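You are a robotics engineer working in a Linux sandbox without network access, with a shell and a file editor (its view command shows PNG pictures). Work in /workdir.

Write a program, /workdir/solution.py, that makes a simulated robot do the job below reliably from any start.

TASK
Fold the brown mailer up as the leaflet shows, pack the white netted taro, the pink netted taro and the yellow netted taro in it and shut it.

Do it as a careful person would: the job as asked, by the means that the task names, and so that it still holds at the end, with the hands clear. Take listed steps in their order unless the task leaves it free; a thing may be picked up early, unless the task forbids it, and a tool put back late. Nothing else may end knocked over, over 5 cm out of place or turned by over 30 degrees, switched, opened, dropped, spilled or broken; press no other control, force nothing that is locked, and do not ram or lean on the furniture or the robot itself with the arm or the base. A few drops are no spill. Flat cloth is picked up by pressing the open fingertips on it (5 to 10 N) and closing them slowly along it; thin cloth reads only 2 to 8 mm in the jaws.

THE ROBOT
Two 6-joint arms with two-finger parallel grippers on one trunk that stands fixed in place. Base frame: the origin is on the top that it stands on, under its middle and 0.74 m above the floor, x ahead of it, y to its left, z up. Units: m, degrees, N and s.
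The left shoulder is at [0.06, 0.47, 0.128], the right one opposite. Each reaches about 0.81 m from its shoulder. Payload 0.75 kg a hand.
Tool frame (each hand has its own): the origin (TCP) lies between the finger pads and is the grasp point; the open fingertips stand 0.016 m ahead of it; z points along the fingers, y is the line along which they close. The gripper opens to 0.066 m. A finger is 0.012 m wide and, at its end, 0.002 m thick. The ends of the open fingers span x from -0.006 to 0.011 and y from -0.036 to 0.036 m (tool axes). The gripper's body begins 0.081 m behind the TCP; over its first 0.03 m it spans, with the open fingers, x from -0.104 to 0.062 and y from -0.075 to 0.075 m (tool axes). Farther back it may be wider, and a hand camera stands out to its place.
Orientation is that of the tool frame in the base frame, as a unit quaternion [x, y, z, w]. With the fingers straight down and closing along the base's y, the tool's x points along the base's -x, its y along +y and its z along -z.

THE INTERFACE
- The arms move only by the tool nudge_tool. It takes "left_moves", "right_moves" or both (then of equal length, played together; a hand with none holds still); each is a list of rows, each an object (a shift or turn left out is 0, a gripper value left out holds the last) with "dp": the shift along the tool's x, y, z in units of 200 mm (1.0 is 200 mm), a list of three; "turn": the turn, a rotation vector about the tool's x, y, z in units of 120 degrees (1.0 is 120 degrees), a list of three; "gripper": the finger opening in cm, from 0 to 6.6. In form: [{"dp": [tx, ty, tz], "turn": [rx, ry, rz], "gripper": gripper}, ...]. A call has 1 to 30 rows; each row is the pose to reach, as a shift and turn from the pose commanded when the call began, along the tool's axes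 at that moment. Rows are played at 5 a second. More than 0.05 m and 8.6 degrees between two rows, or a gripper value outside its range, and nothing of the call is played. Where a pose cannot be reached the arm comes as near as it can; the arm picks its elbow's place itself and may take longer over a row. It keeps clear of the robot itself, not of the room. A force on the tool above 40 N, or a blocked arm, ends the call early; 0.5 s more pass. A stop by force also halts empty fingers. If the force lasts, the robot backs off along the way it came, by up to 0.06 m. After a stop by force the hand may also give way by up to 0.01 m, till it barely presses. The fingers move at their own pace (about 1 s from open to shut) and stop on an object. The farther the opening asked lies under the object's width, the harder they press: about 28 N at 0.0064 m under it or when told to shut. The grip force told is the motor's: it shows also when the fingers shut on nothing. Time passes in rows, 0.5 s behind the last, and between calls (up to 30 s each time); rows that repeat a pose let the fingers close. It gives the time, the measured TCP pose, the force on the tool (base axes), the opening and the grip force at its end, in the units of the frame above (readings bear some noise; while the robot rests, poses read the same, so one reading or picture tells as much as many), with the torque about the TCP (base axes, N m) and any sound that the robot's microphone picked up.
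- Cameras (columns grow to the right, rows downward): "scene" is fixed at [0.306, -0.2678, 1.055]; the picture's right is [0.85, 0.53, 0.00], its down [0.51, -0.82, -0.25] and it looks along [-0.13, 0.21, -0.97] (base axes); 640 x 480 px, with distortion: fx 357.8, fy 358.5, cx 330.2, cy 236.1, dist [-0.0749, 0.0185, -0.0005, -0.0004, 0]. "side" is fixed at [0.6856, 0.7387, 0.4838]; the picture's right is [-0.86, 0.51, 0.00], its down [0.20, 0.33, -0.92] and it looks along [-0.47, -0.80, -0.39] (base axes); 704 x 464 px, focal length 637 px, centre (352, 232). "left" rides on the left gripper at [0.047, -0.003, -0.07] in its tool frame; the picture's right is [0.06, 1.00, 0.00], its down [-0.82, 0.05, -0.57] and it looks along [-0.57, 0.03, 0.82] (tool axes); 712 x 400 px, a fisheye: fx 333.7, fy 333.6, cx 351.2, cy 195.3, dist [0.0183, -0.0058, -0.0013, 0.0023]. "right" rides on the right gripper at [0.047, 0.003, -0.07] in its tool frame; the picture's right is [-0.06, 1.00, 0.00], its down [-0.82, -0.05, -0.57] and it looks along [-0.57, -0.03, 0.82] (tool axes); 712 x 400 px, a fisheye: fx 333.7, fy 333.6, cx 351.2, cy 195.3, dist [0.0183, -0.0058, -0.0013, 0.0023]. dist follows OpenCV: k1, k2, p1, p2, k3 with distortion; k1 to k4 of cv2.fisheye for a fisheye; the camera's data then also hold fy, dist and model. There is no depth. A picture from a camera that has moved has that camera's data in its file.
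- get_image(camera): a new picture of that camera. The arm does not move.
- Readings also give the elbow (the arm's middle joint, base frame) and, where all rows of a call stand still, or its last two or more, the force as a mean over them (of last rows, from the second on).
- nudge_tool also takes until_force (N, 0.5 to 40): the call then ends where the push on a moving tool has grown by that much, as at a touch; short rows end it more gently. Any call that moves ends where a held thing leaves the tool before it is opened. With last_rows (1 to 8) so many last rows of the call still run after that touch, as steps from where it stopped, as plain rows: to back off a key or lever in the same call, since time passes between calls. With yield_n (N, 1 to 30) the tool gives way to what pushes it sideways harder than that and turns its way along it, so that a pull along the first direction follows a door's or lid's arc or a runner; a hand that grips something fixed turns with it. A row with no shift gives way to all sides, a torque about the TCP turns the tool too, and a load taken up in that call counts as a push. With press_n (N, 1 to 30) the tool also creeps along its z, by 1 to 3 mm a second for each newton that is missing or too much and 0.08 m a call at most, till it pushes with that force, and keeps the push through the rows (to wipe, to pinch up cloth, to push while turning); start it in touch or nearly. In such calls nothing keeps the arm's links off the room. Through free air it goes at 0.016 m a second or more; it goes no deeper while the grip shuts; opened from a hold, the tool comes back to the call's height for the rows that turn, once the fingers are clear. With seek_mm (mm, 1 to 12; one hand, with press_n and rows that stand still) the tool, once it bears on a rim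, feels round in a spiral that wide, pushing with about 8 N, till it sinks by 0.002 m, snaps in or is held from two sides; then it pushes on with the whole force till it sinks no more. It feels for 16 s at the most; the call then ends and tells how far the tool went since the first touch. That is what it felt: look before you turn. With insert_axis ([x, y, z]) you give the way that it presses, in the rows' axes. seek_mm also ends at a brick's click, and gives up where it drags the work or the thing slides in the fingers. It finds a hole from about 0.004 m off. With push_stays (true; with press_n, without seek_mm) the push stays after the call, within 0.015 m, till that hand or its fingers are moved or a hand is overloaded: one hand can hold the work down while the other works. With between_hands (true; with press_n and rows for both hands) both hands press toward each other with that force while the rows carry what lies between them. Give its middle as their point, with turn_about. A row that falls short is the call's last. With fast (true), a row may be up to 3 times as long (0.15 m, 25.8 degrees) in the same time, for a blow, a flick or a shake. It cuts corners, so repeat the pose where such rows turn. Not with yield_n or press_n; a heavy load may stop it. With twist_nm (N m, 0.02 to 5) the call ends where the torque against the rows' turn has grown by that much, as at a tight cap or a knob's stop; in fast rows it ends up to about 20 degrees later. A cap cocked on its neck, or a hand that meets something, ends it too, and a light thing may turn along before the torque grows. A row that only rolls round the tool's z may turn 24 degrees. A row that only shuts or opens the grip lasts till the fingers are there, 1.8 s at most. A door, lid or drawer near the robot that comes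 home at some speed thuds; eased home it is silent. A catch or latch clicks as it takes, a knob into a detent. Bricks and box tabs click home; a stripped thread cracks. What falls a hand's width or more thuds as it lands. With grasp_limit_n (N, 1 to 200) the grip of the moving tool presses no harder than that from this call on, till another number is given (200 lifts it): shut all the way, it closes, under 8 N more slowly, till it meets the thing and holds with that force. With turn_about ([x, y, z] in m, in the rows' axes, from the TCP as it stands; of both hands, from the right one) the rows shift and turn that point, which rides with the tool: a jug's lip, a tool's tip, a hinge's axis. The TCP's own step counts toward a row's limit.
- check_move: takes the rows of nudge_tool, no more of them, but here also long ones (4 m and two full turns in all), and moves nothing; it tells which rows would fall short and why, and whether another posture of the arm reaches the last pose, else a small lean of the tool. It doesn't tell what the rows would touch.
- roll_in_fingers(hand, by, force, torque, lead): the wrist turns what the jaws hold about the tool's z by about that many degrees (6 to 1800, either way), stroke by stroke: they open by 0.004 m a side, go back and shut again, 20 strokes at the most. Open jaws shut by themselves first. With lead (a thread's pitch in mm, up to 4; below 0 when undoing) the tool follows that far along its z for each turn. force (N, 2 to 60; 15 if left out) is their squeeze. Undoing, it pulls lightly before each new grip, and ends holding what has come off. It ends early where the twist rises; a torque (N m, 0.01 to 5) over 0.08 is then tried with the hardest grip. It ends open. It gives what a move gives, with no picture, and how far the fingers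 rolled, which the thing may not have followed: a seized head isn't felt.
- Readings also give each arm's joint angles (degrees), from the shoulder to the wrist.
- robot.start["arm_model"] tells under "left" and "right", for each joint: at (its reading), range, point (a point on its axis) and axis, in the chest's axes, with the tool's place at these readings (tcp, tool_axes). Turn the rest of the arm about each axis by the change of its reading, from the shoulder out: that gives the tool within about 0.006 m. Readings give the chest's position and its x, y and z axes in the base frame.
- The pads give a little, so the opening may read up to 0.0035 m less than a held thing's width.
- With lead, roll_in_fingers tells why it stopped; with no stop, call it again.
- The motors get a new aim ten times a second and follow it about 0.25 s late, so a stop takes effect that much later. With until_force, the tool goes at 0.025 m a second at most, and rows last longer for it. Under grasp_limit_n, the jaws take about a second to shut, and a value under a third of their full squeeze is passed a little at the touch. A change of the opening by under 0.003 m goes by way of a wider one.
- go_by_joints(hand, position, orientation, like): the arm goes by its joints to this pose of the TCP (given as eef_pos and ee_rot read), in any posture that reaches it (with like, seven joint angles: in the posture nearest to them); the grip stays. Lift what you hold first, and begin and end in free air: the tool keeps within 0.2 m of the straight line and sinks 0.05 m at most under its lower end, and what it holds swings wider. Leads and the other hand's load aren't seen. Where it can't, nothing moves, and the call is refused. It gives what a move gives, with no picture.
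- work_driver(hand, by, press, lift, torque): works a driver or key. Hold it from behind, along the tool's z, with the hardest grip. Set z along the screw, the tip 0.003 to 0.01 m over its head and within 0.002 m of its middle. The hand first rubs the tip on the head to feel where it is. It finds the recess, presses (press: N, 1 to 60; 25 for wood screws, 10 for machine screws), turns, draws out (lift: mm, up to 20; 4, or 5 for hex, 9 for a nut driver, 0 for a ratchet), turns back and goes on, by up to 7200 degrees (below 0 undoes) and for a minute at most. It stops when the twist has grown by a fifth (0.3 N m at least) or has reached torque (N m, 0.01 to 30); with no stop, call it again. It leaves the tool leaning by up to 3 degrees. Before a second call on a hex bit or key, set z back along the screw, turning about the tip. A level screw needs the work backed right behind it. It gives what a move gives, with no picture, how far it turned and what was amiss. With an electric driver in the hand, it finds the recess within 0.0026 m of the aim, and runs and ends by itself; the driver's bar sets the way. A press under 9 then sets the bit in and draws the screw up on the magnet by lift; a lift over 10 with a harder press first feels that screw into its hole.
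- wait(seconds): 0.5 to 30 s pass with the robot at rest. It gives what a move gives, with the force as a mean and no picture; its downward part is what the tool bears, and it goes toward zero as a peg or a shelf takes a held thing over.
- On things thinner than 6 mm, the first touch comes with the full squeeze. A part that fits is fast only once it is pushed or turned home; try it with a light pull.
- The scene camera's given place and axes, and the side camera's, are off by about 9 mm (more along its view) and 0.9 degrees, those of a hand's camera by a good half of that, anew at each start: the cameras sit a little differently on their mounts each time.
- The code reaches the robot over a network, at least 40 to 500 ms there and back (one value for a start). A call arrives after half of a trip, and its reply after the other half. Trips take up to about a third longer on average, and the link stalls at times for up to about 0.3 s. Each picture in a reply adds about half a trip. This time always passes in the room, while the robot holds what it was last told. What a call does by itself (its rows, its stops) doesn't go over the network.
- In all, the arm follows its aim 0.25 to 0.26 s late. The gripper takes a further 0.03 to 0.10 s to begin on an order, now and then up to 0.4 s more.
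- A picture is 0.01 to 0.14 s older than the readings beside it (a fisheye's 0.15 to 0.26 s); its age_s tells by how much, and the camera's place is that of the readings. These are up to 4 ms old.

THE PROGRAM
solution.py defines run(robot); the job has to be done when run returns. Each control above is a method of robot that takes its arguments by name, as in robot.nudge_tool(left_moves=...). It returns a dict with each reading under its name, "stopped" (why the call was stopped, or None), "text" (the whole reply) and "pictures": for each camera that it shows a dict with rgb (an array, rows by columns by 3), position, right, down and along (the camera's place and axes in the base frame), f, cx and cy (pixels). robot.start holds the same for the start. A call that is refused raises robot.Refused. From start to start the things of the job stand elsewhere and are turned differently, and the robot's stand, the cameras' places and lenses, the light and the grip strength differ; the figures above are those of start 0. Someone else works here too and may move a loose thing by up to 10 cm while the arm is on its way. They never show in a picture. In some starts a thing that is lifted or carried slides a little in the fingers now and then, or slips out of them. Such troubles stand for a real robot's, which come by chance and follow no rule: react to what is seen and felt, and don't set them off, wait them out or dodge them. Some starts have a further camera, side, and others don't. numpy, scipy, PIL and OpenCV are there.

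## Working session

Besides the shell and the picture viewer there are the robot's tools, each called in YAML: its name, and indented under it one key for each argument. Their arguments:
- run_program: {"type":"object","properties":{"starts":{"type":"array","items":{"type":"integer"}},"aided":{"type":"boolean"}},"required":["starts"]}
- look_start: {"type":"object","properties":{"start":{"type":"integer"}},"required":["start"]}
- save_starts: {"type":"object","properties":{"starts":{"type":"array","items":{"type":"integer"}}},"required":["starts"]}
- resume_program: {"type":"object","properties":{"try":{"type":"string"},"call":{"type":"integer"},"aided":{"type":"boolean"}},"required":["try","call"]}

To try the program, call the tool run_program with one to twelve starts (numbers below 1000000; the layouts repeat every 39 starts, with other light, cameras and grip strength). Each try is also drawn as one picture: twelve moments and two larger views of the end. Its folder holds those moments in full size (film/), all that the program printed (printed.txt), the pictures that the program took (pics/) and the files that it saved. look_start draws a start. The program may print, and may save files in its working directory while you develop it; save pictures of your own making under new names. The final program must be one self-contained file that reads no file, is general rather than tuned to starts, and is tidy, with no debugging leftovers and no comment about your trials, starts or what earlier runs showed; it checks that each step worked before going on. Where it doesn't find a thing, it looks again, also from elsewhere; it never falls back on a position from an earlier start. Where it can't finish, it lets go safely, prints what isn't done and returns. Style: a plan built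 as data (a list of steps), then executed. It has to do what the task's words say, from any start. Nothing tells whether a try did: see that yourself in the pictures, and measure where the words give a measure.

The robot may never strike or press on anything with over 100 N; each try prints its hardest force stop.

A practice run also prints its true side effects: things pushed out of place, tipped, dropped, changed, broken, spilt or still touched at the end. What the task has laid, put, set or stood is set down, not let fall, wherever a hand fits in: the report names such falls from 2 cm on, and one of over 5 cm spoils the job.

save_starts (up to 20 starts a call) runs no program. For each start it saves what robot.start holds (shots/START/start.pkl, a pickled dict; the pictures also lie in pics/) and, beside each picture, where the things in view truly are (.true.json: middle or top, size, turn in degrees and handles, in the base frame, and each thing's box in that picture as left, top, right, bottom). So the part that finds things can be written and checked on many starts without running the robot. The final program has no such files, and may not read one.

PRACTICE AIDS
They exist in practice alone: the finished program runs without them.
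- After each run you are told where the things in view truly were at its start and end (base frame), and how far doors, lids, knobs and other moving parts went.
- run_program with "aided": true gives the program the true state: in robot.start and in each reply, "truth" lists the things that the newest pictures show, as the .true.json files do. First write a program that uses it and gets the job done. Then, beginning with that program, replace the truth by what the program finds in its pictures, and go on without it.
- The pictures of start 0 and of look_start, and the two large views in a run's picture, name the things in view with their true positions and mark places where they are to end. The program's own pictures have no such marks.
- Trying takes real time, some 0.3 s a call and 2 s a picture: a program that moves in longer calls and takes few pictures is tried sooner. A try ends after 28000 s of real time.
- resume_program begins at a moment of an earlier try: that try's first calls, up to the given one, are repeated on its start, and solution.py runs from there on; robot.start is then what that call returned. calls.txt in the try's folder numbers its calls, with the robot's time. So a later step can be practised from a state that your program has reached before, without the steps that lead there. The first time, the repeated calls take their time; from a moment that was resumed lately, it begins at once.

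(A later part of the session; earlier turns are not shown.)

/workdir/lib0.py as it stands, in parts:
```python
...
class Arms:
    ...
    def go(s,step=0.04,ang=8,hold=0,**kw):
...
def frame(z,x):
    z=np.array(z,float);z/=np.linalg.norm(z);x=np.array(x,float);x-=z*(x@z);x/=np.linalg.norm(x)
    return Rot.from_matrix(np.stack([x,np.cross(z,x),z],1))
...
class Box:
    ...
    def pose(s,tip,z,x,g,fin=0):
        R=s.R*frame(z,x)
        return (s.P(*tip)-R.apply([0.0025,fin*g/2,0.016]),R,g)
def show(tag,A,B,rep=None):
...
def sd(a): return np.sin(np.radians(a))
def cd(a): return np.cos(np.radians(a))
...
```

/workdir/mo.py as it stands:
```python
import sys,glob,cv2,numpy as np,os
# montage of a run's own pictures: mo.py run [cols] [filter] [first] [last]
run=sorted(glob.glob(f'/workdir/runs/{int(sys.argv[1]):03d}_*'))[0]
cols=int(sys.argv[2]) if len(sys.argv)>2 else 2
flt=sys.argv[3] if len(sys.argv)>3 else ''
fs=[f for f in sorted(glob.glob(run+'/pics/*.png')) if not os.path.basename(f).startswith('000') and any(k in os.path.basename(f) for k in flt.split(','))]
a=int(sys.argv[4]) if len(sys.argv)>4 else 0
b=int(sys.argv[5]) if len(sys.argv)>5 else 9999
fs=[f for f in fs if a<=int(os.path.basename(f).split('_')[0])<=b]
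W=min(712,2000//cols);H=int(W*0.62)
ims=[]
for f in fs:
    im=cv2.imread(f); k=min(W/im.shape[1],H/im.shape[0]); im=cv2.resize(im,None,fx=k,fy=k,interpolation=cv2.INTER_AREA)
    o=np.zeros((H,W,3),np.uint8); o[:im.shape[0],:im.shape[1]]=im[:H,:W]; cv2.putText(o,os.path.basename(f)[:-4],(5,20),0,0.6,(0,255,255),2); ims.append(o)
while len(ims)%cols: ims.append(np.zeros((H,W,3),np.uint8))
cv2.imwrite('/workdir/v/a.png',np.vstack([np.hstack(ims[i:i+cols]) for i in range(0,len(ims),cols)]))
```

run_program:
  starts: [6]
  aided: true

```text
start 6: the program ran to its end; ended at 59 s after 43 calls; force stops 21, the hardest at 51 N; side effects: none; picture: runs/005_start6/film.png
truly, at the start (base frame, m): brown mailer middle [0.242, -0.009, 0.002], turned 87.0 degrees; white netted taro middle [0.17, -0.352, 0.017], turned 163.0 degrees; brown mailer inside top [0.238, -0.009, 0.003], turned 87.0 degrees; pink netted taro middle [0.031, -0.23, 0.017], turned 146.0 degrees; yellow netted taro middle [0.046, 0.275, 0.018], turned 176.0 degrees; brown mailer front wall middle [0.329, -0.014, 0.002], turned to 0.0 degrees (shut 90.0, open 0.0); brown mailer left front ear middle [0.321, -0.134, 0.002], turned to -0.0 degrees (shut 90.0, open 0.0); brown mailer right front ear middle [0.335, 0.105, 0.002], turned to -0.0 degrees (shut 90.0, open 0.0); brown mailer back wall middle [0.154, -0.004, 0.002], turned to -0.0 degrees (shut 90.0, open 0.0); brown mailer left outer wall middle [0.234, -0.139, 0.002], turned to -0.0 degrees (shut 90.0, open 0.0); brown mailer right outer wall middle [0.249, 0.12, 0.002], turned to -0.0 degrees (shut 90.0, open 0.0); brown mailer left wall top middle [0.232, -0.174, 0.002], turned to 0.0 degrees (shut 90.0,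 open 0.0); brown mailer right wall top middle [0.251, 0.155, 0.002], turned to 0.0 degrees (shut 90.0, open 0.0); brown mailer left back ear middle [0.148, -0.124, 0.002], turned to 0.0 degrees (shut 90.0, open 0.0); brown mailer right back ear middle [0.162, 0.115, 0.002], turned to 0.0 degrees (shut 90.0, open 0.0); brown mailer left inner wall middle [0.23, -0.208, 0.002], turned to 0.0 degrees (shut 90.0, open 0.0)
truly, at the end (base frame, m): brown mailer middle [0.241, 0.013, 0.002], turned 89.0 degrees; white netted taro middle [0.17, -0.352, 0.017], turned 163.0 degrees; brown mailer inside top [0.237, 0.014, 0.003], turned 89.0 degrees; pink netted taro middle [0.031, -0.23, 0.017], turned 146.0 degrees; yellow netted taro middle [0.046, 0.275, 0.018], turned 176.0 degrees; brown mailer left inner wall middle [0.239, -0.186, 0.002], turned to -0.0 degrees (shut 90.0, open 0.0); brown mailer front wall middle [0.329, 0.012, 0.002], turned to 0.0 degrees (shut 90.0, open 0.0); brown mailer left wall top middle [0.24, -0.151, 0.002], turned to 0.0 degrees (shut 90.0, open 0.0); brown mailer back wall middle [0.153, 0.014, 0.002], turned to -0.0 degrees (shut 90.0, open 0.0); brown mailer right outer wall middle [0.243, 0.143, 0.002], turned to 0.0 degrees (shut 90.0, open 0.0); brown mailer right front ear middle [0.329, 0.132, 0.002], turned to 0.0 degrees (shut 90.0, open 0.0); brown mailer left outer wall middle [0.24, -0.117, 0.002], turned to 0.0 degrees (shut 90.0, open 0.0); brown mailer right back ear middle [0.156, 0.134, 0.002], turned to 0.0 degrees (shut 90.0, open 0.0); brown mailer right wall top middle [0.243, 0.178, 0.002], turned to 0.0 degrees (shut 90.0, open 0.0); brown mailer left back ear middle [0.153, -0.105, 0.002], turned to 0.0 degrees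 (shut 90.0, open 0.0); brown mailer left front ear middle [0.327, -0.107, 0.002], turned to -0.0 degrees (shut 90.0, open 0.0)
truly, parts that move: brown mailer front wall turns from 90 (shut) to 0 (open) degrees: 0 at the start, 0 to 0 on the way, 0 at the end; brown mailer left front ear turns from 90 (shut) to 0 (open) degrees: -0 at the start, -0 to -0 on the way, -0 at the end; brown mailer right front ear turns from 90 (shut) to 0 (open) degrees: -0 at the start, -0 to -0 on the way, 0 at the end; brown mailer back wall turns from 90 (shut) to 0 (open) degrees: -0 at the start, -0 to -0 on the way, -0 at the end; brown mailer left outer wall turns from 90 (shut) to 0 (open) degrees: -0 at the start, -0 to -0 on the way, 0 at the end; brown mailer right outer wall turns from 90 (shut) to 0 (open) degrees: -0 at the start, -0 to -0 on the way, 0 at the end; brown mailer left wall top turns from 90 (shut) to 0 (open) degrees: 0 at the start, 0 to 0 on the way, 0 at the end; brown mailer right wall top turns from 90 (shut) to 0 (open) degrees: 0 at the start, 0 to 0 on the way, 0 at the end
1] t=50.0 box[0.241, 0.013, 0.002] 89.0 t0
      l tip [36.6 -6.5  5. ] err [-1.2 -2.9 16. ] aerr [-0.5  0.8  0.2] F [-0.9  0.7  0.3] g 0.0659
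      r tip [-226.    -3.9   41.6] err [0. 0. 0.] aerr [0. 0. 0.] F [1.  1.  1.3] g 0.0659
STOP stopped in row 5 (right hand): the force on the tool passed its limit at 47 N (the readings are from after the stop); the commanded pose is now the measured one
[z2] t=51.5 box[0.241, 0.013, 0.002] 89.0 t0
      l tip [36.6 -6.5  5. ] err [-1.2 -2.9 16. ] aerr [-0.5  0.8  0.2] F [ 0.1 -0.6 -0.3] g 0.0659
      r tip [-222.8   -6.2   41.3] err [0. 0. 0.] aerr [0. 0. 0.] F [1.5 0.9 0.4] g 0.0657
STOP stopped in row 5 (right hand): the force on the tool passed its limit at 46 N (the readings are from after the stop); the commanded pose is now the measured one
[z4] t=53.0 box[0.241, 0.013, 0.002] 89.0 t0
      l tip [36.6 -6.5  5. ] err [-1.2 -2.9 16. ] aerr [-0.5  0.8  0.2] F [ 0.3 -0.2  0.1] g 0.0659
      r tip [-220.2   -7.5   42.1] err [0. 0. 0.] aerr [0. 0. 0.] F [0.9 0.3 2.9] g 0.0659
STOP stopped in row 5 (right hand): the force on the tool passed its limit at 43 N (the readings are from after the stop); the commanded pose is now the measured one
[z6] t=54.5 box[0.241, 0.013, 0.002] 89.0 t0
      l tip [36.6 -6.5  5. ] err [-1.2 -2.9 16. ] aerr [-0.5  0.8  0.2] F [-0.3 -0.1  0. ] g 0.0659
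      r tip [-217.9   -8.5   41.6] err [0. 0. 0.] aerr [0. 0. 0.] F [0.4 0.6 3.2] g 0.0659
STOP stopped in row 5 (right hand): the force on the tool passed its limit at 40 N (the readings are from after the stop); the commanded pose is now the measured one
[z9] t=56.0 box[0.241, 0.013, 0.002] 89.0 t0
      l tip [36.6 -6.5  5. ] err [-1.2 -2.9 16. ] aerr [-0.5  0.8  0.2] F [-0.4  0.4 -0.8] g 0.0659
      r tip [-215.2   -9.4   41.7] err [0. 0. 0.] aerr [0. 0. 0.] F [ 0.9 -0.8  1.2] g 0.0659
STOP stopped in row 6 (right hand): the force on the tool passed its limit at 40 N (the readings are from after the stop); the commanded pose is now the measured one
[z14] t=57.8 box[0.241, 0.013, 0.002] 89.0 t0
      l tip [36.6 -6.5  5. ] err [-1.2 -2.9 16. ] aerr [-0.5  0.8  0.2] F [ 0.2  0.1 -0.5] g 0.0659
      r tip [-209.3   -8.4   41.9] err [0. 0. 0.] aerr [0. 0. 0.] F [1.3 0.9 3.2] g 0.0659
[off] t=59.3 box[0.241, 0.013, 0.002] 89.0 t0
      l tip [36.5 -6.5  5. ] err [-1.3 -2.9 16. ] aerr [-0.5  0.8  0.2] F [-0.1 -0.   0.3] g 0.0659
      r tip [-230.    -1.7   40.7] err [ 1.1 -1.6 -0.3] aerr [-0.2 -0.  -0. ] F [ 3.2 -2.9 -2.4] g 0.0658
```

```bash
cd /workdir; grep -v "  l tip" runs/005*/printed.txt; python3 mo.py 5
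```

```text
every row is in reach
every row is in reach
[hold] t=6.3 box[0.242, -0.01, 0.002] 87.0 t0
      r tip [-255.5  -89.9  241. ] err [-0.2 -0.3  0.1] aerr [-0.1  0.1  0. ] F [-0.9  0.5 -0.6] g 0.0658
[tilt10] t=9.3 box[0.242, -0.01, 0.002] 87.0 t0
      r tip [-211.4   -3.9    7.5] err [ 0.  -3.7  6.8] aerr [-0.9 -0.4 -0.1] F [-3.2  1.7 16.9] g 0.0658
[u-232] t=11.0 box[0.242, -0.01, 0.002] 87.0 t0
      r tip [-211.3   -3.6    7. ] err [-11.6  -3.5   6.3] aerr [-0.4  0.7 -0.4] F [-22.9   8.6  30.8] g 0.0658
STOP stopped in row 2 (right hand): the force on the tool passed its limit at 44 N (the readings are from after the stop); the commanded pose is now the measured one
[u-224] t=12.0 box[0.242, -0.01, 0.002] 87.0 t0
      r tip [-211.3   -4.3    6.9] err [0. 0. 0.] aerr [0. 0. 0.] F [ 1.4 -0.7  6. ] g 0.0658
STOP stopped in row 6 (right hand): the force on the tool passed its limit at 44 N (the readings are from after the stop); the commanded pose is now the measured one
[u-216] t=13.7 box[0.242, -0.009, 0.002] 87.0 t0
      r tip [-211.3   -4.6    6.6] err [0. 0. 0.] aerr [0. 0. 0.] F [ 0.6 -0.7  5.1] g 0.0658
STOP stopped in row 6 (right hand): the force on the tool passed its limit at 43 N (the readings are from after the stop); the commanded pose is now the measured one
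[z-1] t=15.8 box[0.242, -0.009, 0.002] 87.0 t0
      r tip [-210.8   -4.7    6. ] err [0. 0. 0.] aerr [0. 0. 0.] F [ 1.6 -2.4  4.2] g 0.0658
[z2] t=18.0 box[0.241, 0.007, 0.002] 88.0 t0
      r tip [-188.    -0.2    7.8] err [-4.4 -0.2  0.1] aerr [ 0.2  0.1 -0.3] F [-5.2  2.   2.5] g 0.0658
[z4] t=19.3 box[0.241, 0.007, 0.002] 88.0 t0
      r tip [-187.7    0.2    8.2] err [-4.2  0.1 -1.5] aerr [ 0.3  0.1 -0.2] F [-4.2  1.7 -0.8] g 0.0658
[z6] t=20.6 box[0.241, 0.007, 0.002] 88.0 t0
      r tip [-188.2    1.     8.3] err [-4.6  0.9 -3.4] aerr [ 0.4  0.4 -0.1] F [-2.6  0.9 -1.6] g 0.0658
[z9] t=21.9 box[0.241, 0.007, 0.002] 88.0 t0
      r tip [-188.2    1.6    9.2] err [-4.5  1.4 -5.5] aerr [ 0.7  0.7 -0.2] F [-1.2  0.5 -3.4] g 0.0658
[z14] t=23.1 box[0.241, 0.007, 0.002] 88.0 t0
      r tip [-189.1    2.1   14.2] err [-5.3  1.9 -5.5] aerr [ 0.7  0.8 -0. ] F [-1.1 -0.4 -3.8] g 0.0658
[off] t=24.6 box[0.241, 0.007, 0.002] 88.0 t0
      r tip [-215.     1.2   19.1] err [ 2.6  1.1 -0.6] aerr [0.2 0.1 0.3] F [ 4.  -2.1 -0.8] g 0.0658
STOP stopped in row 9 (right hand): the force on the tool passed its limit at 47 N (the readings are from after the stop); the commanded pose is now the measured one
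[tilt35] t=27.1 box[0.241, 0.007, 0.002] 88.0 t0
      r tip [-232.8    2.7   26.3] err [0. 0. 0.] aerr [0. 0. 0.] F [-6.4  4.3 16.5] g 0.0658
STOP stopped in row 4 (right hand): the force on the tool passed its limit at 44 N (the readings are from after the stop); the commanded pose is now the measured one
[u-232] t=28.3 box[0.241, 0.007, 0.002] 88.0 t0
      r tip [-232.5    2.5   26.2] err [0. 0. 0.] aerr [0. 0. 0.] F [ 1.2 -0.9 -0.4] g 0.0653
STOP stopped in row 4 (right hand): the force on the tool passed its limit at 50 N (the readings are from after the stop); the commanded pose is now the measured one
[u-224] t=29.7 box[0.241, 0.007, 0.002] 88.0 t0
      r tip [-231.1    1.7   26.2] err [0. 0. 0.] aerr [0. 0. 0.] F [ 2.6 -0.9  0.6] g 0.0654
STOP stopped in row 4 (right hand): the force on the tool passed its limit at 51 N (the readings are from after the stop); the commanded pose is now the measured one
[u-216] t=31.1 box[0.241, 0.007, 0.002] 88.0 t0
      r tip [-230.4    1.5   26.2] err [0. 0. 0.] aerr [0. 0. 0.] F [-0.1 -0.6 -0.8] g 0.0654
STOP stopped in row 4 (right hand): the force on the tool passed its limit at 48 N (the readings are from after the stop); the commanded pose is now the measured one
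[z-1] t=32.7 box[0.241, 0.007, 0.002] 88.0 t0
      r tip [-228.6    1.1   26.7] err [0. 0. 0.] aerr [0. 0. 0.] F [ 1.  -0.2  0.2] g 0.0663
STOP stopped in row 5 (right hand): the force on the tool passed its limit at 47 N (the readings are from after the stop); the commanded pose is now the measured one
[z2] t=34.2 box[0.241, 0.007, 0.002] 88.0 t0
      r tip [-2.246e+02  2.000e-01  2.650e+01] err [0. 0. 0.] aerr [0. 0. 0.] F [ 1.3 -0.4  0. ] g 0.0663
STOP stopped in row 5 (right hand): the force on the tool passed its limit at 40 N (the readings are from after the stop); the commanded pose is now the measured one
[z4] t=35.8 box[0.241, 0.007, 0.002] 88.0 t0
      r tip [-221.1   -0.8   26.2] err [0. 0. 0.] aerr [0. 0. 0.] F [ 2.5 -0.7  1. ] g 0.0663
STOP stopped in row 5 (right hand): the force on the tool passed its limit at 42 N (the readings are from after the stop); the commanded pose is now the measured one
[z6] t=37.3 box[0.241, 0.007, 0.002] 88.0 t0
      r tip [-218.    -1.8   25.9] err [0. 0. 0.] aerr [0. 0. 0.] F [ 2.1 -0.5  0.3] g 0.0663
[z9] t=39.6 box[0.241, 0.013, 0.002] 89.0 t0
      r tip [-193.8    0.6   26. ] err [-4.7  0.6 -1.8] aerr [ 0.1  0.7 -0.4] F [-4.1  2.4 -0.3] g 0.0663
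[z14] t=40.8 box[0.241, 0.013, 0.002] 89.0 t0
      r tip [-194.1    1.1   26. ] err [-4.8  1.1 -6.7] aerr [ 0.4  1.3 -0.5] F [-1.5  0.2 -3.7] g 0.0663
[off] t=42.4 box[0.241, 0.013, 0.002] 89.0 t0
      r tip [-221.6    0.9   32.5] err [ 1.5  0.8 -0.3] aerr [ 0.2  0.5 -0.3] F [ 3.9 -2.6 -1.2] g 0.0663
STOP stopped in row 7 (right hand): the force on the tool passed its limit at 47 N (the readings are from after the stop); the commanded pose is now the measured one
[tilt55] t=44.4 box[0.241, 0.013, 0.002] 89.0 t0
      r tip [-231.4    3.1   41. ] err [0. 0. 0.] aerr [0. 0. 0.] F [-0.4  0.3  4.4] g 0.0653
STOP stopped in row 4 (right hand): the force on the tool passed its limit at 42 N (the readings are from after the stop); the commanded pose is now the measured one
[u-232] t=45.7 box[0.241, 0.013, 0.002] 89.0 t0
      r tip [-231.2    2.8   41.2] err [0. 0. 0.] aerr [0. 0. 0.] F [0.7 0.  1.8] g 0.0654
STOP stopped in row 4 (right hand): the force on the tool passed its limit at 42 N (the readings are from after the stop); the commanded pose is now the measured one
[u-224] t=47.0 box[0.241, 0.013, 0.002] 89.0 t0
      r tip [-229.8    0.3   41.5] err [0. 0. 0.] aerr [0. 0. 0.] F [ 1.2  0.9 -0.4] g 0.0654
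STOP stopped in row 4 (right hand): the force on the tool passed its limit at 48 N (the readings are from after the stop); the commanded pose is now the measured one
[u-216] t=48.4 box[0.241, 0.013, 0.002] 89.0 t0
      r tip [-228.    -2.1   41.5] err [0. 0. 0.] aerr [0. 0. 0.] F [1.9 1.2 0.5] g 0.0659
STOP stopped in row 4 (right hand): the force on the tool passed its limit at 47 N (the readings are from after the stop); the commanded pose is now the measured one
[z-1] t=50.0 box[0.241, 0.013, 0.002] 89.0 t0
      r tip [-226.    -3.9   41.6] err [0. 0. 0.] aerr [0. 0. 0.] F [1.  1.  1.3] g 0.0659
STOP stopped in row 5 (right hand): the force on the tool passed its limit at 47 N (the readings are from after the stop); the commanded pose is now the measured one
[z2] t=51.5 box[0.241, 0.013, 0.002] 89.0 t0
      r tip [-222.8   -6.2   41.3] err [0. 0. 0.] aerr [0. 0. 0.] F [1.5 0.9 0.4] g 0.0657
STOP stopped in row 5 (right hand): the force on the tool passed its limit at 46 N (the readings are from after the stop); the commanded pose is now the measured one
[z4] t=53.0 box[0.241, 0.013, 0.002] 89.0 t0
      r tip [-220.2   -7.5   42.1] err [0. 0. 0.] aerr [0. 0. 0.] F [0.9 0.3 2.9] g 0.0659
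STOP stopped in row 5 (right hand): the force on the tool passed its limit at 43 N (the readings are from after the stop); the commanded pose is now the measured one
[z6] t=54.5 box[0.241, 0.013, 0.002] 89.0 t0
      r tip [-217.9   -8.5   41.6] err [0. 0. 0.] aerr [0. 0. 0.] F [0.4 0.6 3.2] g 0.0659
STOP stopped in row 5 (right hand): the force on the tool passed its limit at 40 N (the readings are from after the stop); the commanded pose is now the measured one
[z9] t=56.0 box[0.241, 0.013, 0.002] 89.0 t0
      r tip [-215.2   -9.4   41.7] err [0. 0. 0.] aerr [0. 0. 0.] F [ 0.9 -0.8  1.2] g 0.0659
STOP stopped in row 6 (right hand): the force on the tool passed its limit at 40 N (the readings are from after the stop); the commanded pose is now the measured one
[z14] t=57.8 box[0.241, 0.013, 0.002] 89.0 t0
      r tip [-209.3   -8.4   41.9] err [0. 0. 0.] aerr [0. 0. 0.] F [1.3 0.9 3.2] g 0.0659
[off] t=59.3 box[0.241, 0.013, 0.002] 89.0 t0
      r tip [-230.    -1.7   40.7] err [ 1.1 -1.6 -0.3] aerr [-0.2 -0.  -0. ] F [ 3.2 -2.9 -2.4] g 0.0658
```

View /workdir/v/a.png

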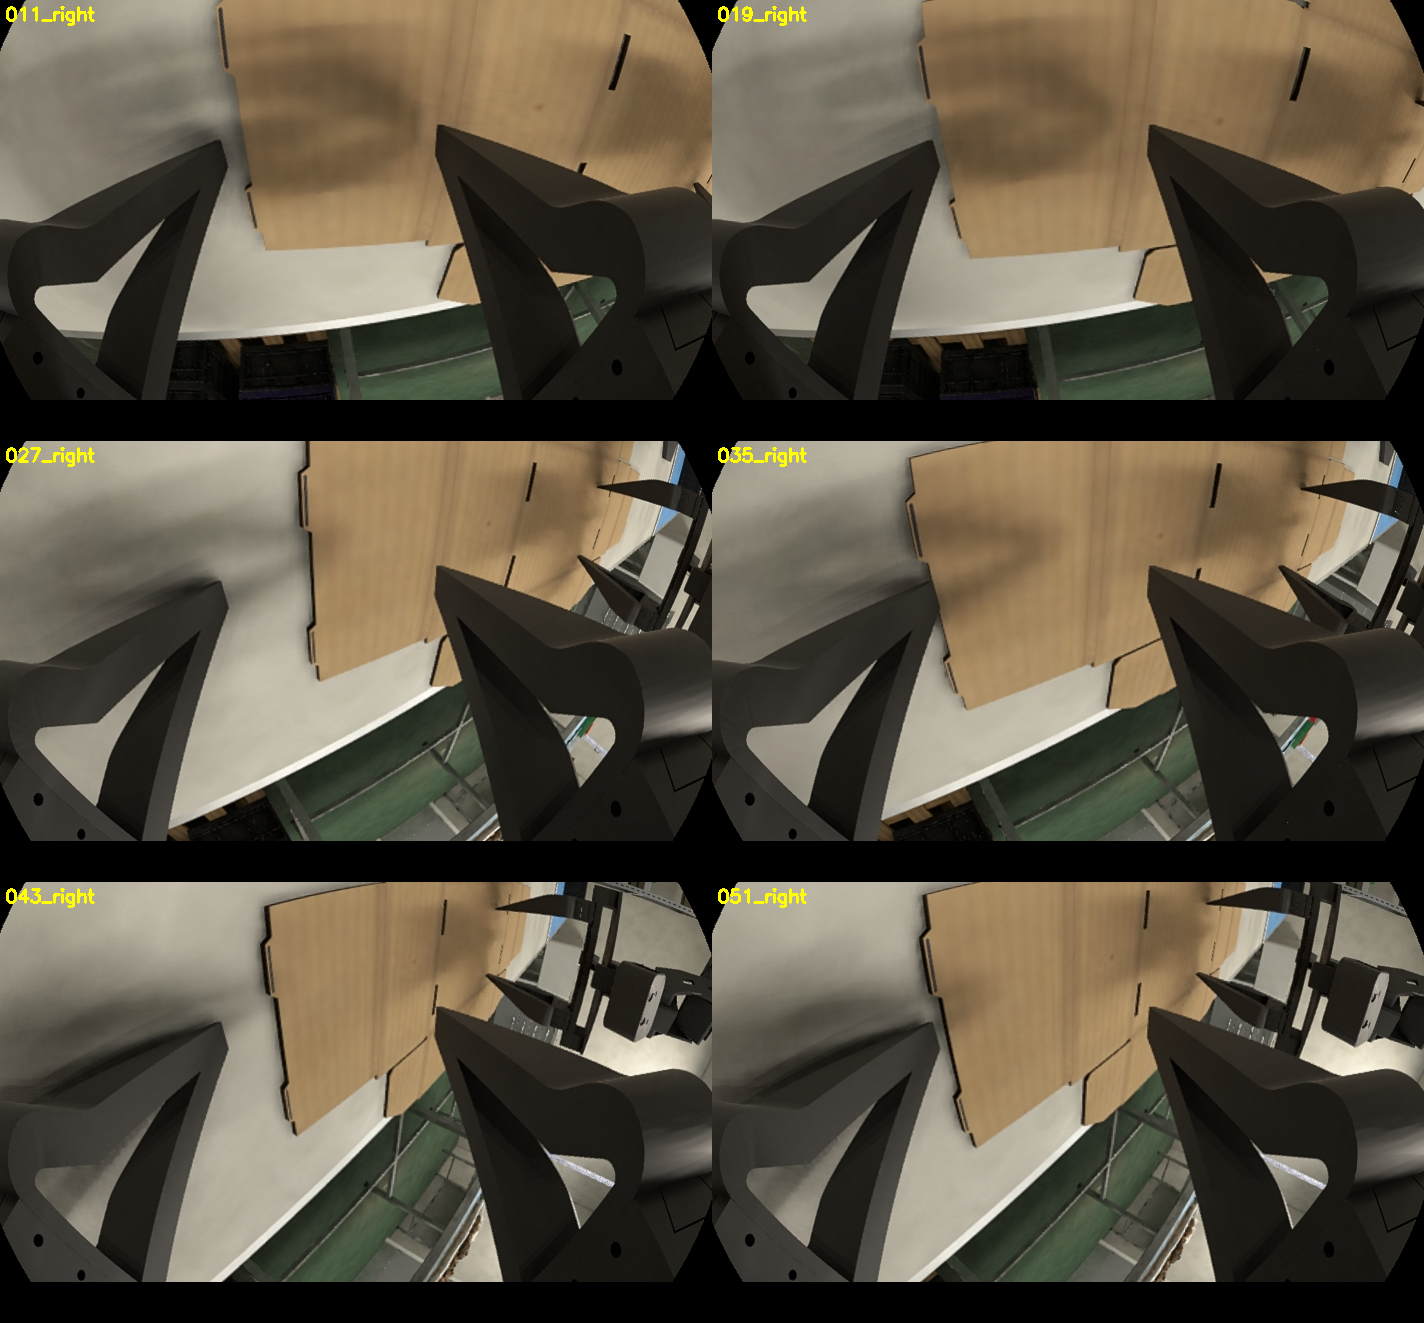

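```bash
cd /workdir; cat lib0.py > solution.py; cat >> solution.py <<'E'
def run(robot):
    A=Arms(robot); B=Box(robot.start)
    data=[]
    def park(h):
        s=1 if h=='left' else -1
        return (np.array([0.33,s*0.40,0.22]),frame([0,0,-1],[-1,0,0]),0.066)
    A.go(left=[park('left')],right=[park('right')],hold=2)
    r=robot.get_image(camera='scene'); data.append((None,A.last,r))
    for h,s in (('left',1),('right',-1)):
        L=[((110,0,130),[0,0,-1],[1,0,0]),((150,30,100),[-sd(35),0,-cd(35)],[1,0,0]),((130,30,70),[-sd(60),0,-cd(60)],[1,0,0]),
           ((130,30,80),[-sd(45),0,-cd(45)],[1,1,0]),((140,30,80),[-sd(55),0,-cd(55)],[0,1,0]),((140,30,80),[-sd(30),0,-cd(30)],[0,1,0]),((110,60,110),[0,0,-1],[0,1,0]),((0,60,110),[0,0,-1],[0,1,0]),
           ((-60,0,110),[0,0,-1],[1,0,0]),((0,-20,130),[sd(25),0,-cd(25)],[1,0,0]),((60,-80,100),[0,sd(30),-cd(30)],[1,0,0]),((100,-80,110),[0,0,-1],[0,-1,0]),((140,-30,80),[-sd(45),0,-cd(45)],[0,-1,0]),
           ((140,-30,80),[-sd(30),0,-cd(30)],[1,0,0]),((100,100,80),[0,-sd(35),-cd(35)],[1,0,0]),((110,0,130),[0,0,-1],[1,0,0])]
        for tip,z,x in L:
            m=np.array([s,1,1])
            A.go(**{h:[B.pose(np.array(tip)*m,np.array(z)*m,np.array(x)*m,0.066)]},hold=3)
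            r=robot.get_image(camera=h); data.append((h,A.last,r)); show(h,A,B)
        A.go(**{h:[park(h)]},hold=2)
    pickle.dump((robot.start,data),open('cal.pkl','wb'))
E
```

```text
(no output)
```

run_program:
  starts: [6,1,33]
  aided: true

```text
start 6: the program ran to its end; ended at 97 s after 68 calls; force stops 0; side effects: none; picture: runs/006_start6/film.png
truly, at the start (base frame, m): brown mailer middle [0.242, -0.009, 0.002], turned 87.0 degrees; white netted taro middle [0.17, -0.352, 0.017], turned 163.0 degrees; brown mailer inside top [0.238, -0.009, 0.003], turned 87.0 degrees; pink netted taro middle [0.031, -0.23, 0.017], turned 146.0 degrees; yellow netted taro middle [0.046, 0.275, 0.018], turned 176.0 degrees; brown mailer front wall middle [0.329, -0.014, 0.002], turned to 0.0 degrees (shut 90.0, open 0.0); brown mailer left front ear middle [0.321, -0.134, 0.002], turned to -0.0 degrees (shut 90.0, open 0.0); brown mailer right front ear middle [0.335, 0.105, 0.002], turned to -0.0 degrees (shut 90.0, open 0.0); brown mailer back wall middle [0.154, -0.004, 0.002], turned to -0.0 degrees (shut 90.0, open 0.0); brown mailer left outer wall middle [0.234, -0.139, 0.002], turned to -0.0 degrees (shut 90.0, open 0.0); brown mailer right outer wall middle [0.249, 0.12, 0.002], turned to -0.0 degrees (shut 90.0, open 0.0); brown mailer left wall top middle [0.232, -0.174, 0.002], turned to 0.0 degrees (shut 90.0, open 0.0); brown mailer right wall top middle [0.251, 0.155, 0.002], turned to 0.0 degrees (shut 90.0, open 0.0); brown mailer left back ear middle [0.148, -0.124, 0.002], turned to 0.0 degrees (shut 90.0, open 0.0); brown mailer right back ear middle [0.162, 0.115, 0.002], turned to 0.0 degrees (shut 90.0, open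 0.0); brown mailer left inner wall middle [0.23, -0.208, 0.002], turned to 0.0 degrees (shut 90.0, open 0.0)
truly, at the end (base frame, m): brown mailer middle [0.242, -0.009, 0.002], turned 87.0 degrees; white netted taro middle [0.17, -0.352, 0.017], turned 163.0 degrees; brown mailer inside top [0.238, -0.009, 0.003], turned 87.0 degrees; pink netted taro middle [0.031, -0.23, 0.017], turned 146.0 degrees; yellow netted taro middle [0.046, 0.275, 0.018], turned 176.0 degrees; brown mailer right inner wall middle [0.253, 0.189, 0.002], turned to 0.0 degrees (shut 90.0, open 0.0); brown mailer right wall top middle [0.251, 0.155, 0.002], turned to 0.0 degrees (shut 90.0, open 0.0); brown mailer left inner wall middle [0.23, -0.208, 0.002], turned to 0.0 degrees (shut 90.0, open 0.0); brown mailer right front ear middle [0.335, 0.105, 0.002], turned to -0.0 degrees (shut 90.0, open 0.0); brown mailer right outer wall middle [0.249, 0.12, 0.002], turned to -0.0 degrees (shut 90.0, open 0.0); brown mailer left front ear middle [0.321, -0.134, 0.002], turned to -0.0 degrees (shut 90.0, open 0.0); brown mailer left wall top middle [0.232, -0.174, 0.002], turned to 0.0 degrees (shut 90.0, open 0.0); brown mailer left outer wall middle [0.234, -0.139, 0.002], turned to -0.0 degrees (shut 90.0, open 0.0); brown mailer right back ear middle [0.162, 0.115, 0.002], turned to 0.0 degrees (shut 90.0, open 0.0); brown mailer left back ear middle [0.148, -0.124, 0.002], turned to 0.0 degrees (shut 90.0, open 0.0); brown mailer front wall middle [0.329, -0.014, 0.002], turned to 0.0 degrees (shut 90.0, open 0.0)
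truly, parts that move: brown mailer front wall turns from 90 (shut) to 0 (open) degrees: 0 at the start, 0 to 0 on the way, 0 at the end; brown mailer left front ear turns from 90 (shut) to 0 (open) degrees: -0 at the start, -0 to -0 on the way, -0 at the end; brown mailer right front ear turns from 90 (shut) to 0 (open) degrees: -0 at the start, -0 to -0 on the way, -0 at the end; brown mailer back wall turns from 90 (shut) to 0 (open) degrees: -0 at the start, -0 to -0 on the way, -0 at the end; brown mailer left outer wall turns from 90 (shut) to 0 (open) degrees: -0 at the start, -0 to -0 on the way, -0 at the end; brown mailer right outer wall turns from 90 (shut) to 0 (open) degrees: -0 at the start, -0 to -0 on the way, -0 at the end; brown mailer left wall top turns from 90 (shut) to 0 (open) degrees: 0 at the start, 0 to 0 on the way, 0 at the end; brown mailer right wall top turns from 90 (shut) to 0 (open) degrees: 0 at the start, 0 to 0 on the way, 0 at the end
1] g 0.0659
      r tip [-113.8   57.2  108.3] err [-3.6 -2.7 -1.7] aerr [-0.6  0.6 -0.3] F [-5.1  0.9 -1.1] g 0.0658
[right] t=70.7 box[0.242, -0.009, 0.002] 87.0 t0
      l tip [298.2 -80.2 176.9] err [-115.9  -16.6  -27.2] aerr [ 1.2 -4.  -0.6] F [-1.7 -2.5  0. ] g 0.0659
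      r tip [ -3.4  56.4 106.1] err [-3.2 -3.4 -3.9] aerr [-0.7  0.7 -0.3] F [-7.4  1.3 -1.4] g 0.0658
[right] t=74.6 box[0.242, -0.009, 0.002] 87.0 t0
      l tip [298.2 -80.1 177. ] err [-115.8  -16.5  -27.1] aerr [ 1.2 -4.  -0.6] F [-1.5 -2.  -0. ] g 0.0659
      r tip [ 60.    2.3 107.6] err [ 0.3  2.4 -2.4] aerr [-0.4  0.9 -0.1] F [-12.8   4.1  -2.7] g 0.0658
[right] t=75.9 box[0.242, -0.009, 0.002] 87.0 t0
      l tip [298.5 -79.9 177.3] err [-115.5  -16.3  -26.8] aerr [ 1.2 -4.  -0.6] F [-0.6 -2.  -0.2] g 0.0659
      r tip [ 38.8  -6.2 114.6] err [ 34.9  14.  -13.5] aerr [ -0.5 -15.1   0.3] F [-6.8  3.8 -0.7] g 0.0658
[right] t=78.5 box[0.242, -0.009, 0.002] 87.0 t0
      l tip [298.5 -79.9 177.4] err [-115.5  -16.3  -26.7] aerr [ 1.2 -4.  -0.5] F [-1.4 -1.7  0.4] g 0.0659
      r tip [-12.9 -70.3  66.1] err [ 43.6   9.8 -33.7] aerr [ -0.2 -14.5  -0.1] F [ 6.7 -5.2 -0. ] g 0.0658
[right] t=82.4 box[0.242, -0.009, 0.002] 87.0 t0
      l tip [298.7 -79.9 177.5] err [-115.3  -16.3  -26.6] aerr [ 1.1 -4.  -0.5] F [-1.  -1.5 -0.2] g 0.0659
      r tip [-55.9 -71.2  64.2] err [ 40.1   8.9 -46.3] aerr [ -0.1 -14.6  -0.5] F [ 5.3 -3.4 -1. ] g 0.0658
[right] t=84.2 box[0.242, -0.009, 0.002] 87.0 t0
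      l tip [298.7 -79.9 177.6] err [-115.3  -16.3  -26.5] aerr [ 1.1 -3.8 -0.5] F [-0.5 -2.  -0.7] g 0.0659
      r tip [-69.  -39.8  45.6] err [ 72.3  -9.8 -33.3] aerr [-0.1  6.1  0.2] F [ 5.9 -3.1 -1.8] g 0.0658
[right] t=88.1 box[0.242, -0.009, 0.002] 87.0 t0
      l tip [298.8 -79.9 177.7] err [-115.2  -16.3  -26.4] aerr [ 1.1 -3.8 -0.5] F [-1.  -1.2 -0.2] g 0.0659
      r tip [-73.2 -40.5  47.4] err [ 68.3 -10.5 -32.1] aerr [-0.2  5.9  0.2] F [-5.4  2.8 -0.2] g 0.0658
[right] t=90.8 box[0.242, -0.009, 0.002] 87.0 t0
      l tip [298.9 -79.9 177.8] err [-115.1  -16.2  -26.3] aerr [ 1.1 -3.8 -0.5] F [-0.7 -1.2  0.3] g 0.0659
      r tip [-34.5  73.5  44.3] err [ 67.  -26.5 -36.1] aerr [-0.5  5.6 -1.6] F [-7.5 -4.1  3.1] g 0.0658
[right] t=93.3 box[0.242, -0.009, 0.002] 87.0 t0
      l tip [298.9 -79.9 177.8] err [-115.1  -16.2  -26.3] aerr [ 1.1 -3.8 -0.5] F [-0.9 -1.  -0. ] g 0.0659
      r tip [-36.9 -12.4  93.1] err [ 74.7 -12.4 -37.2] aerr [-0.2  5.8 -0.5] F [-8.   3.  -1.1] g 0.0658

start 1: the program ran to its end; ended at 82 s after 68 calls; force stops 0; side effects: none; picture: runs/006_start1/film.png
truly, at the start (base frame, m): brown mailer middle [0.25, 0.028, 0.002], turned 62.0 degrees; white netted taro middle [0.185, -0.227, 0.017], turned 179.0 degrees; brown mailer inside top [0.247, 0.03, 0.003], turned 62.0 degrees; pink netted taro middle [0.104, -0.348, 0.017], turned -179.0 degrees; yellow netted taro middle [0.266, 0.283, 0.018], turned -177.0 degrees; brown mailer right front ear middle [0.383, 0.093, 0.002], turned to -0.0 degrees (shut 90.0, open 0.0); brown mailer right outer wall middle [0.312, 0.143, 0.002], turned to -0.0 degrees (shut 90.0, open 0.0); brown mailer right wall top middle [0.329, 0.173, 0.002], turned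 to 0.0 degrees (shut 90.0, open 0.0); brown mailer right inner wall middle [0.345, 0.204, 0.002], turned to 0.0 degrees (shut 90.0, open 0.0); brown mailer front wall middle [0.327, -0.013, 0.002], turned to 0.0 degrees (shut 90.0, open 0.0); brown mailer right back ear middle [0.231, 0.175, 0.002], turned to 0.0 degrees (shut 90.0, open 0.0); brown mailer back wall middle [0.173, 0.07, 0.002], turned to -0.0 degrees (shut 90.0, open 0.0); brown mailer right lid wing middle [0.149, 0.209, 0.002], turned to 0.0 degrees (shut 90.0, open 0.0); brown mailer left front ear middle [0.269, -0.118, 0.002], turned to -0.0 degrees (shut 90.0, open 0.0); brown mailer left outer wall middle [0.188, -0.086, 0.002], turned to -0.0 degrees (shut 90.0, open 0.0); brown mailer lid middle [0.097, 0.111, 0.002], turned to -0.0 degrees (shut 90.0, open 0.0)
truly, at the end (base frame, m): brown mailer middle [0.25, 0.028, 0.002], turned 62.0 degrees; white netted taro middle [0.185, -0.227, 0.017], turned 179.0 degrees; brown mailer inside top [0.247, 0.03, 0.003], turned 62.0 degrees; pink netted taro middle [0.104, -0.348, 0.017], turned -179.0 degrees; yellow netted taro middle [0.266, 0.283, 0.018], turned -177.0 degrees; brown mailer left back ear middle [0.117, -0.036, 0.002], turned to 0.0 degrees (shut 90.0, open 0.0); brown mailer left lid wing middle [0.044, 0.014, 0.002], turned to 0.0 degrees (shut 90.0, open 0.0); brown mailer back wall middle [0.173, 0.07, 0.002], turned to -0.0 degrees (shut 90.0, open 0.0); brown mailer left outer wall middle [0.188, -0.086, 0.002], turned to -0.0 degrees (shut 90.0, open 0.0); brown mailer lid middle [0.097, 0.111, 0.002], turned to -0.0 degrees (shut 90.0, open 0.0); brown mailer left wall top middle [0.172, -0.117, 0.002], turned to 0.0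 degrees (shut 90.0, open 0.0); brown mailer left inner wall middle [0.156, -0.147, 0.002], turned to 0.0 degrees (shut 90.0, open 0.0); brown mailer tuck flap middle [0.024, 0.151, 0.002], turned to -0.0 degrees (shut 90.0, open 0.0); brown mailer left front ear middle [0.269, -0.118, 0.002], turned to -0.0 degrees (shut 90.0, open 0.0); brown mailer right lid wing middle [0.149, 0.209, 0.002], turned to 0.0 degrees (shut 90.0, open 0.0); brown mailer right back ear middle [0.231, 0.175, 0.002], turned to 0.0 degrees (shut 90.0, open 0.0)
truly, parts that move: brown mailer right front ear turns from 90 (shut) to 0 (open) degrees: -0 at the start, -0 to -0 on the way, -0 at the end; brown mailer right outer wall turns from 90 (shut) to 0 (open) degrees: -0 at the start, -0 to -0 on the way, -0 at the end; brown mailer right wall top turns from 90 (shut) to 0 (open) degrees: 0 at the start, 0 to 0 on the way, 0 at the end; brown mailer right inner wall turns from 90 (shut) to 0 (open) degrees: 0 at the start, 0 to 0 on the way, 0 at the end; brown mailer front wall turns from 90 (shut) to 0 (open) degrees: 0 at the start, 0 to 0 on the way, 0 at the end; brown mailer right back ear turns from 90 (shut) to 0 (open) degrees: 0 at the start, 0 to 0 on the way, 0 at the end; brown mailer back wall turns from 90 (shut) to 0 (open) degrees: -0 at the start, -0 to -0 on the way, -0 at the end; brown mailer right lid wing turns from 90 (shut) to 0 (open) degrees: 0 at the start, 0 to 0 on the way, 0 at the end
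rr [  1.9  13.6 -14.5] aerr [-17.3   6.5  13.2] F [-6.2 -2.5 -1. ] g 0.0662
[right] t=65.8 box[0.25, 0.028, 0.002] 62.0 t0
      l tip [256.2 158.8 279.6] err [-116.    57.4   74.4] aerr [-16.9 -26.6  -1.7] F [-1.9 -1.6  0.7] g 0.0659
      r tip [-7.7 96.9 77.5] err [ -5.8  42.  -32.6] aerr [-17.3   6.8  13.8] F [-7.8 -2.9  0.7] g 0.0662
[right] t=66.8 box[0.25, 0.028, 0.002] 62.0 t0
      l tip [256.2 158.9 279.6] err [-115.9   57.4   74.4] aerr [-16.9 -26.6  -1.7] F [-2.6 -1.5  0.4] g 0.0659
      r tip [-5.3 94.6 78.1] err [-65.8  97.2 -32. ] aerr [-18.3  -7.5 -71.9] F [-2.8 -1.5  0.7] g 0.0662
[right] t=68.9 box[0.25, 0.028, 0.002] 62.0 t0
      l tip [256.2 159.  279.5] err [-116.    57.5   74.3] aerr [-16.9 -26.6  -1.7] F [-1.1 -0.8  0.9] g 0.0659
      r tip [-43.1 149.6  73.2] err [-48.1 165.6 -55. ] aerr [-19.1  -7.1 -71.3] F [12.1  4.7  0.5] g 0.0662
[right] t=70.5 box[0.25, 0.028, 0.002] 62.0 t0
      l tip [256.2 159.  279.5] err [-116.    57.5   74.3] aerr [-16.9 -26.6  -1.7] F [-1.7 -0.4  0.3] g 0.0659
      r tip [-91.1 163.9  54.7] err [-35.6 250.5 -43.2] aerr [-22.8   7.8 -71.3] F [ 6.8  5.2 -1. ] g 0.0662
[right] t=71.4 box[0.25, 0.028, 0.002] 62.0 t0
      l tip [256.3 159.  279.5] err [-115.9   57.5   74.3] aerr [-16.9 -26.6  -1.6] F [-1.4 -0.2  1.9] g 0.0659
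      r tip [-93.8 164.3  54.7] err [  4.4 240.4 -55.3] aerr [  12.2   -6.8 -158.6] F [ 1.5  1.  -1.6] g 0.0662
[right] t=73.0 box[0.25, 0.028, 0.002] 62.0 t0
      l tip [256.4 159.1 279.5] err [-115.8   57.6   74.3] aerr [-16.9 -26.6  -1.6] F [-0.2 -0.5  0.7] g 0.0659
      r tip [-55.5 145.5  49.4] err [101.1 174.1 -26.6] aerr [  36.6   -2.1 -154. ] F [-6.7 -3.1  0.4] g 0.0662
[right] t=75.9 box[0.25, 0.028, 0.002] 62.0 t0
      l tip [256.5 159.1 279.5] err [-115.7   57.6   74.3] aerr [-16.9 -26.6  -1.6] F [-1.4 -0.4  0.3] g 0.0659
      r tip [-54.6 142.9  38.6] err [ 90.5 173.5 -40.3] aerr [  29.9    3.7 -145.7] F [ 9.9  3.9 -0.8] g 0.0662
[right] t=78.4 box[0.25, 0.028, 0.002] 62.0 t0
      l tip [256.6 159.1 279.5] err [-115.6   57.6   74.3] aerr [-16.9 -26.6  -1.6] F [-0.8 -0.7  0.4] g 0.0659
      r tip [-22.7  13.8  41.4] err [  72.8 -106.6  -40.1] aerr [  30.8    4.2 -145.8] F [-7.8  0.7  0.3] g 0.0662
[right] t=80.7 box[0.25, 0.028, 0.002] 62.0 t0
      l tip [256.6 159.1 279.5] err [-115.6   57.6   74.3] aerr [-16.9 -26.6  -1.6] F [-0.8 -0.6  0.4] g 0.0659
      r tip [-82.4  95.7  80.5] err [ 17.5  92.  -51.7] aerr [  30.1    3.9 -145.5] F [ 5.9  2.  -0.8] g 0.0662

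start 33: the program ran to its end; ended at 105 s after 68 calls; force stops 0; side effects: none; picture: runs/006_start33/film.png
truly, at the start (base frame, m): brown mailer middle [0.238, 0.063, 0.002], turned 95.0 degrees; white netted taro middle [0.227, -0.328, 0.017], turned 164.0 degrees; brown mailer inside top [0.234, 0.063, 0.003], turned 95.0 degrees; pink netted taro middle [0.057, -0.273, 0.017], turned -163.0 degrees; yellow netted taro middle [0.096, 0.334, 0.018], turned -177.0 degrees; brown mailer front wall middle [0.326, 0.072, 0.002], turned to 0.0 degrees (shut 90.0, open 0.0); brown mailer right front ear middle [0.313, 0.191, 0.002], turned to -0.0 degrees (shut 90.0, open 0.0); brown mailer right outer wall middle [0.226, 0.193, 0.002], turned to -0.0 degrees (shut 90.0, open 0.0); brown mailer left front ear middle [0.336, -0.048, 0.002], turned to -0.0 degrees (shut 90.0, open 0.0); brown mailer right wall top middle [0.223, 0.227, 0.002], turned to 0.0 degrees (shut 90.0, open 0.0); brown mailer left outer wall middle [0.251, -0.066, 0.002], turned to -0.0 degrees (shut 90.0, open 0.0); brown mailer back wall middle [0.15, 0.055, 0.002], turned to -0.0 degrees (shut 90.0, open 0.0); brown mailer right inner wall middle [0.219, 0.262, 0.002], turned to 0.0 degrees (shut 90.0, open 0.0); brown mailer left inner wall middle [0.257, -0.135, 0.002], turned to 0.0 degrees (shut 90.0, open 0.0); brown mailer right back ear middle [0.141, 0.174, 0.002], turned to 0.0 degrees (shut 90.0, open 0.0); brown mailer left wall top middle [0.254, -0.101, 0.002], turned to 0.0 degrees (shut 90.0, open 0.0)
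truly, at the end (base frame, m): brown mailer middle [0.238, 0.063, 0.002], turned 95.0 degrees; white netted taro middle [0.227, -0.328, 0.017], turned 164.0 degrees; brown mailer inside top [0.234, 0.063, 0.003], turned 95.0 degrees; pink netted taro middle [0.057, -0.273, 0.017], turned -163.0 degrees; yellow netted taro middle [0.096, 0.334, 0.018], turned -177.0 degrees; brown mailer right inner wall middle [0.219, 0.262, 0.002], turned to 0.0 degrees (shut 90.0, open 0.0); brown mailer right front ear middle [0.313, 0.191, 0.002], turned to -0.0 degrees (shut 90.0, open 0.0); brown mailer right wall top middle [0.223, 0.227, 0.002], turned to 0.0 degrees (shut 90.0, open 0.0); brown mailer left lid wing middle [0.075, -0.063, 0.002], turned to 0.0 degrees (shut 90.0, open 0.0); brown mailer right outer wall middle [0.226, 0.193, 0.002], turned to -0.0 degrees (shut 90.0, open 0.0); brown mailer left back ear middle [0.163, -0.064, 0.002], turned to 0.0 degrees (shut 90.0, open 0.0); brown mailer right back ear middle [0.141, 0.174, 0.002], turned to 0.0 degrees (shut 90.0, open 0.0); brown mailer left inner wall middle [0.257, -0.135, 0.002], turned to 0.0 degrees (shut 90.0, open 0.0); brown mailer tuck flap middle [-0.018, 0.039, 0.002], turned to -0.0 degrees (shut 90.0, open 0.0); brown mailer front wall middle [0.326, 0.072, 0.002], turned to 0.0 degrees (shut 90.0, open 0.0); brown mailer left wall top middle [0.254, -0.101, 0.002], turned to 0.0 degrees (shut 90.0, open 0.0)
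truly, parts that move: brown mailer front wall turns from 90 (shut) to 0 (open) degrees: 0 at the start, 0 to 0 on the way, 0 at the end; brown mailer right front ear turns from 90 (shut) to 0 (open) degrees: -0 at the start, -0 to -0 on the way, -0 at the end; brown mailer right outer wall turns from 90 (shut) to 0 (open) degrees: -0 at the start, -0 to -0 on the way, -0 at the end; brown mailer left front ear turns from 90 (shut) to 0 (open) degrees: -0 at the start, -0 to -0 on the way, -0 at the end; brown mailer right wall top turns from 90 (shut) to 0 (open) degrees: 0 at the start, 0 to 0 on the way, 0 at the end; brown mailer left outer wall turns from 90 (shut) to 0 (open) degrees: -0 at the start, -0 to -0 on the way, -0 at the end; brown mailer back wall turns from 90 (shut) to 0 (open) degrees: -0 at the start, -0 to -0 on the way, -0 at the end; brown mailer right inner wall turns from 90 (shut) to 0 (open) degrees: 0 at the start, 0 to 0 on the way, 0 at the end
.9 -0.4] g 0.066
      r tip [-111.9   58.7  110.6] err [-1.8 -1.1  0.6] aerr [-0.4  0.2  0.3] F [-5.3  2.  -0.9] g 0.0663
[right] t=78.8 box[0.238, 0.063, 0.002] 95.0 t0
      l tip [ 305.2 -123.1  229.3] err [-24.6  -4.8  25.1] aerr [ 0.6 -6.6 -0.1] F [-1.  -0.7 -0.3] g 0.066
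      r tip [ -2.1  56.6 111. ] err [-2.  -3.2  1. ] aerr [-0.6  0.5  0.2] F [-9.   2.3 -1.8] g 0.0663
[right] t=81.0 box[0.238, 0.063, 0.002] 95.0 t0
      l tip [ 305.3 -123.2  229.5] err [-24.5  -4.8  25.3] aerr [ 0.6 -6.6 -0.1] F [-0.1 -0.6 -1.2] g 0.066
      r tip [ 22.2  38.8 111.1] err [-38.8  36.9   1.1] aerr [ -0.6   0.3 -56.1] F [-3.3  2.2  0.5] g 0.0663
[right] t=82.3 box[0.238, 0.063, 0.002] 95.0 t0
      l tip [ 305.2 -123.2  229.5] err [-24.5  -4.8  25.3] aerr [ 0.5 -6.6  0. ] F [-1.6 -0.1 -0.5] g 0.066
      r tip [ 14.6  44.5 112.2] err [  7.6  61.9 -15.3] aerr [-11.3 -20.  -54.8] F [-3.6  2.2  0.9] g 0.0663
[right] t=85.3 box[0.238, 0.063, 0.002] 95.0 t0
      l tip [ 305.3 -123.3  229.7] err [-24.4  -4.9  25.5] aerr [ 0.5 -6.6  0. ] F [-0.7 -0.8 -0.2] g 0.066
      r tip [-60.4  47.5  56.1] err [-11.  133.3 -43.9] aerr [-10.8 -19.6 -54.9] F [ 5.5 -2.4 -1.6] g 0.0663
[right] t=89.5 box[0.238, 0.063, 0.002] 95.0 t0
      l tip [ 305.3 -123.2  229.6] err [-24.4  -4.8  25.5] aerr [ 0.5 -6.5  0. ] F [-0.3 -0.9  0.1] g 0.066
      r tip [-82.5  76.5  60. ] err [ 16.1 160.5 -51.2] aerr [-11.  -20.9 -55.7] F [ 1.  -0.4  1.6] g 0.0663
[right] t=91.3 box[0.238, 0.063, 0.002] 95.0 t0
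      l tip [ 305.3 -123.2  229.7] err [-24.4  -4.8  25.6] aerr [ 0.5 -6.5  0. ] F [-1.1 -0.7  0.4] g 0.066
      r tip [-74.1  91.4  46.1] err [ 73.9 128.3 -32.5] aerr [  3.8   7.1 -55.9] F [0.7 0.  2.8] g 0.0663
[right] t=95.5 box[0.238, 0.063, 0.002] 95.0 t0
      l tip [ 305.4 -123.2  229.8] err [-24.3  -4.8  25.7] aerr [ 0.4 -6.5  0.1] F [-0.6 -0.7 -0. ] g 0.066
      r tip [-78.   95.6  39.2] err [ 66.  128.6 -40.1] aerr [  3.2   8.3 -54.9] F [-2.8  0.8  0.1] g 0.0663
[right] t=98.0 box[0.238, 0.063, 0.002] 95.0 t0
      l tip [ 305.4 -123.2  229.9] err [-24.3  -4.8  25.8] aerr [ 0.4 -6.5  0.1] F [-0.9 -0.3 -0.3] g 0.066
      r tip [ 12.  116.4  40.1] err [115.7   9.4 -38.2] aerr [  9.8  -7.9 -53.5] F [-0.3 -0.5  1. ] g 0.0663
[right] t=100.9 box[0.238, 0.063, 0.002] 95.0 t0
      l tip [ 305.5 -123.2  230. ] err [-24.2  -4.8  25.9] aerr [ 0.4 -6.5  0.1] F [-0.7 -0.7 -0.2] g 0.066
      r tip [-84.9  66.3  57.1] err [ 21.5  62.7 -73.1] aerr [  9.5  -5.8 -53.7] F [ 6.5 -2.6 -0.8] g 0.0663
```

```bash
cd /workdir; ls runs runs/006*; python3 mo.py 6 4 left
```

```text
runs:
003_start4
004_start4
005_start6
006_start1
006_start33
006_start6

runs/006_start1:
cal.pkl
calls.txt
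film
film.png
pics
printed.txt
solution.py

runs/006_start33:
cal.pkl
calls.txt
film
film.png
pics
printed.txt
solution.py

runs/006_start6:
cal.pkl
calls.txt
film
film.png
pics
printed.txt
solution.py
```

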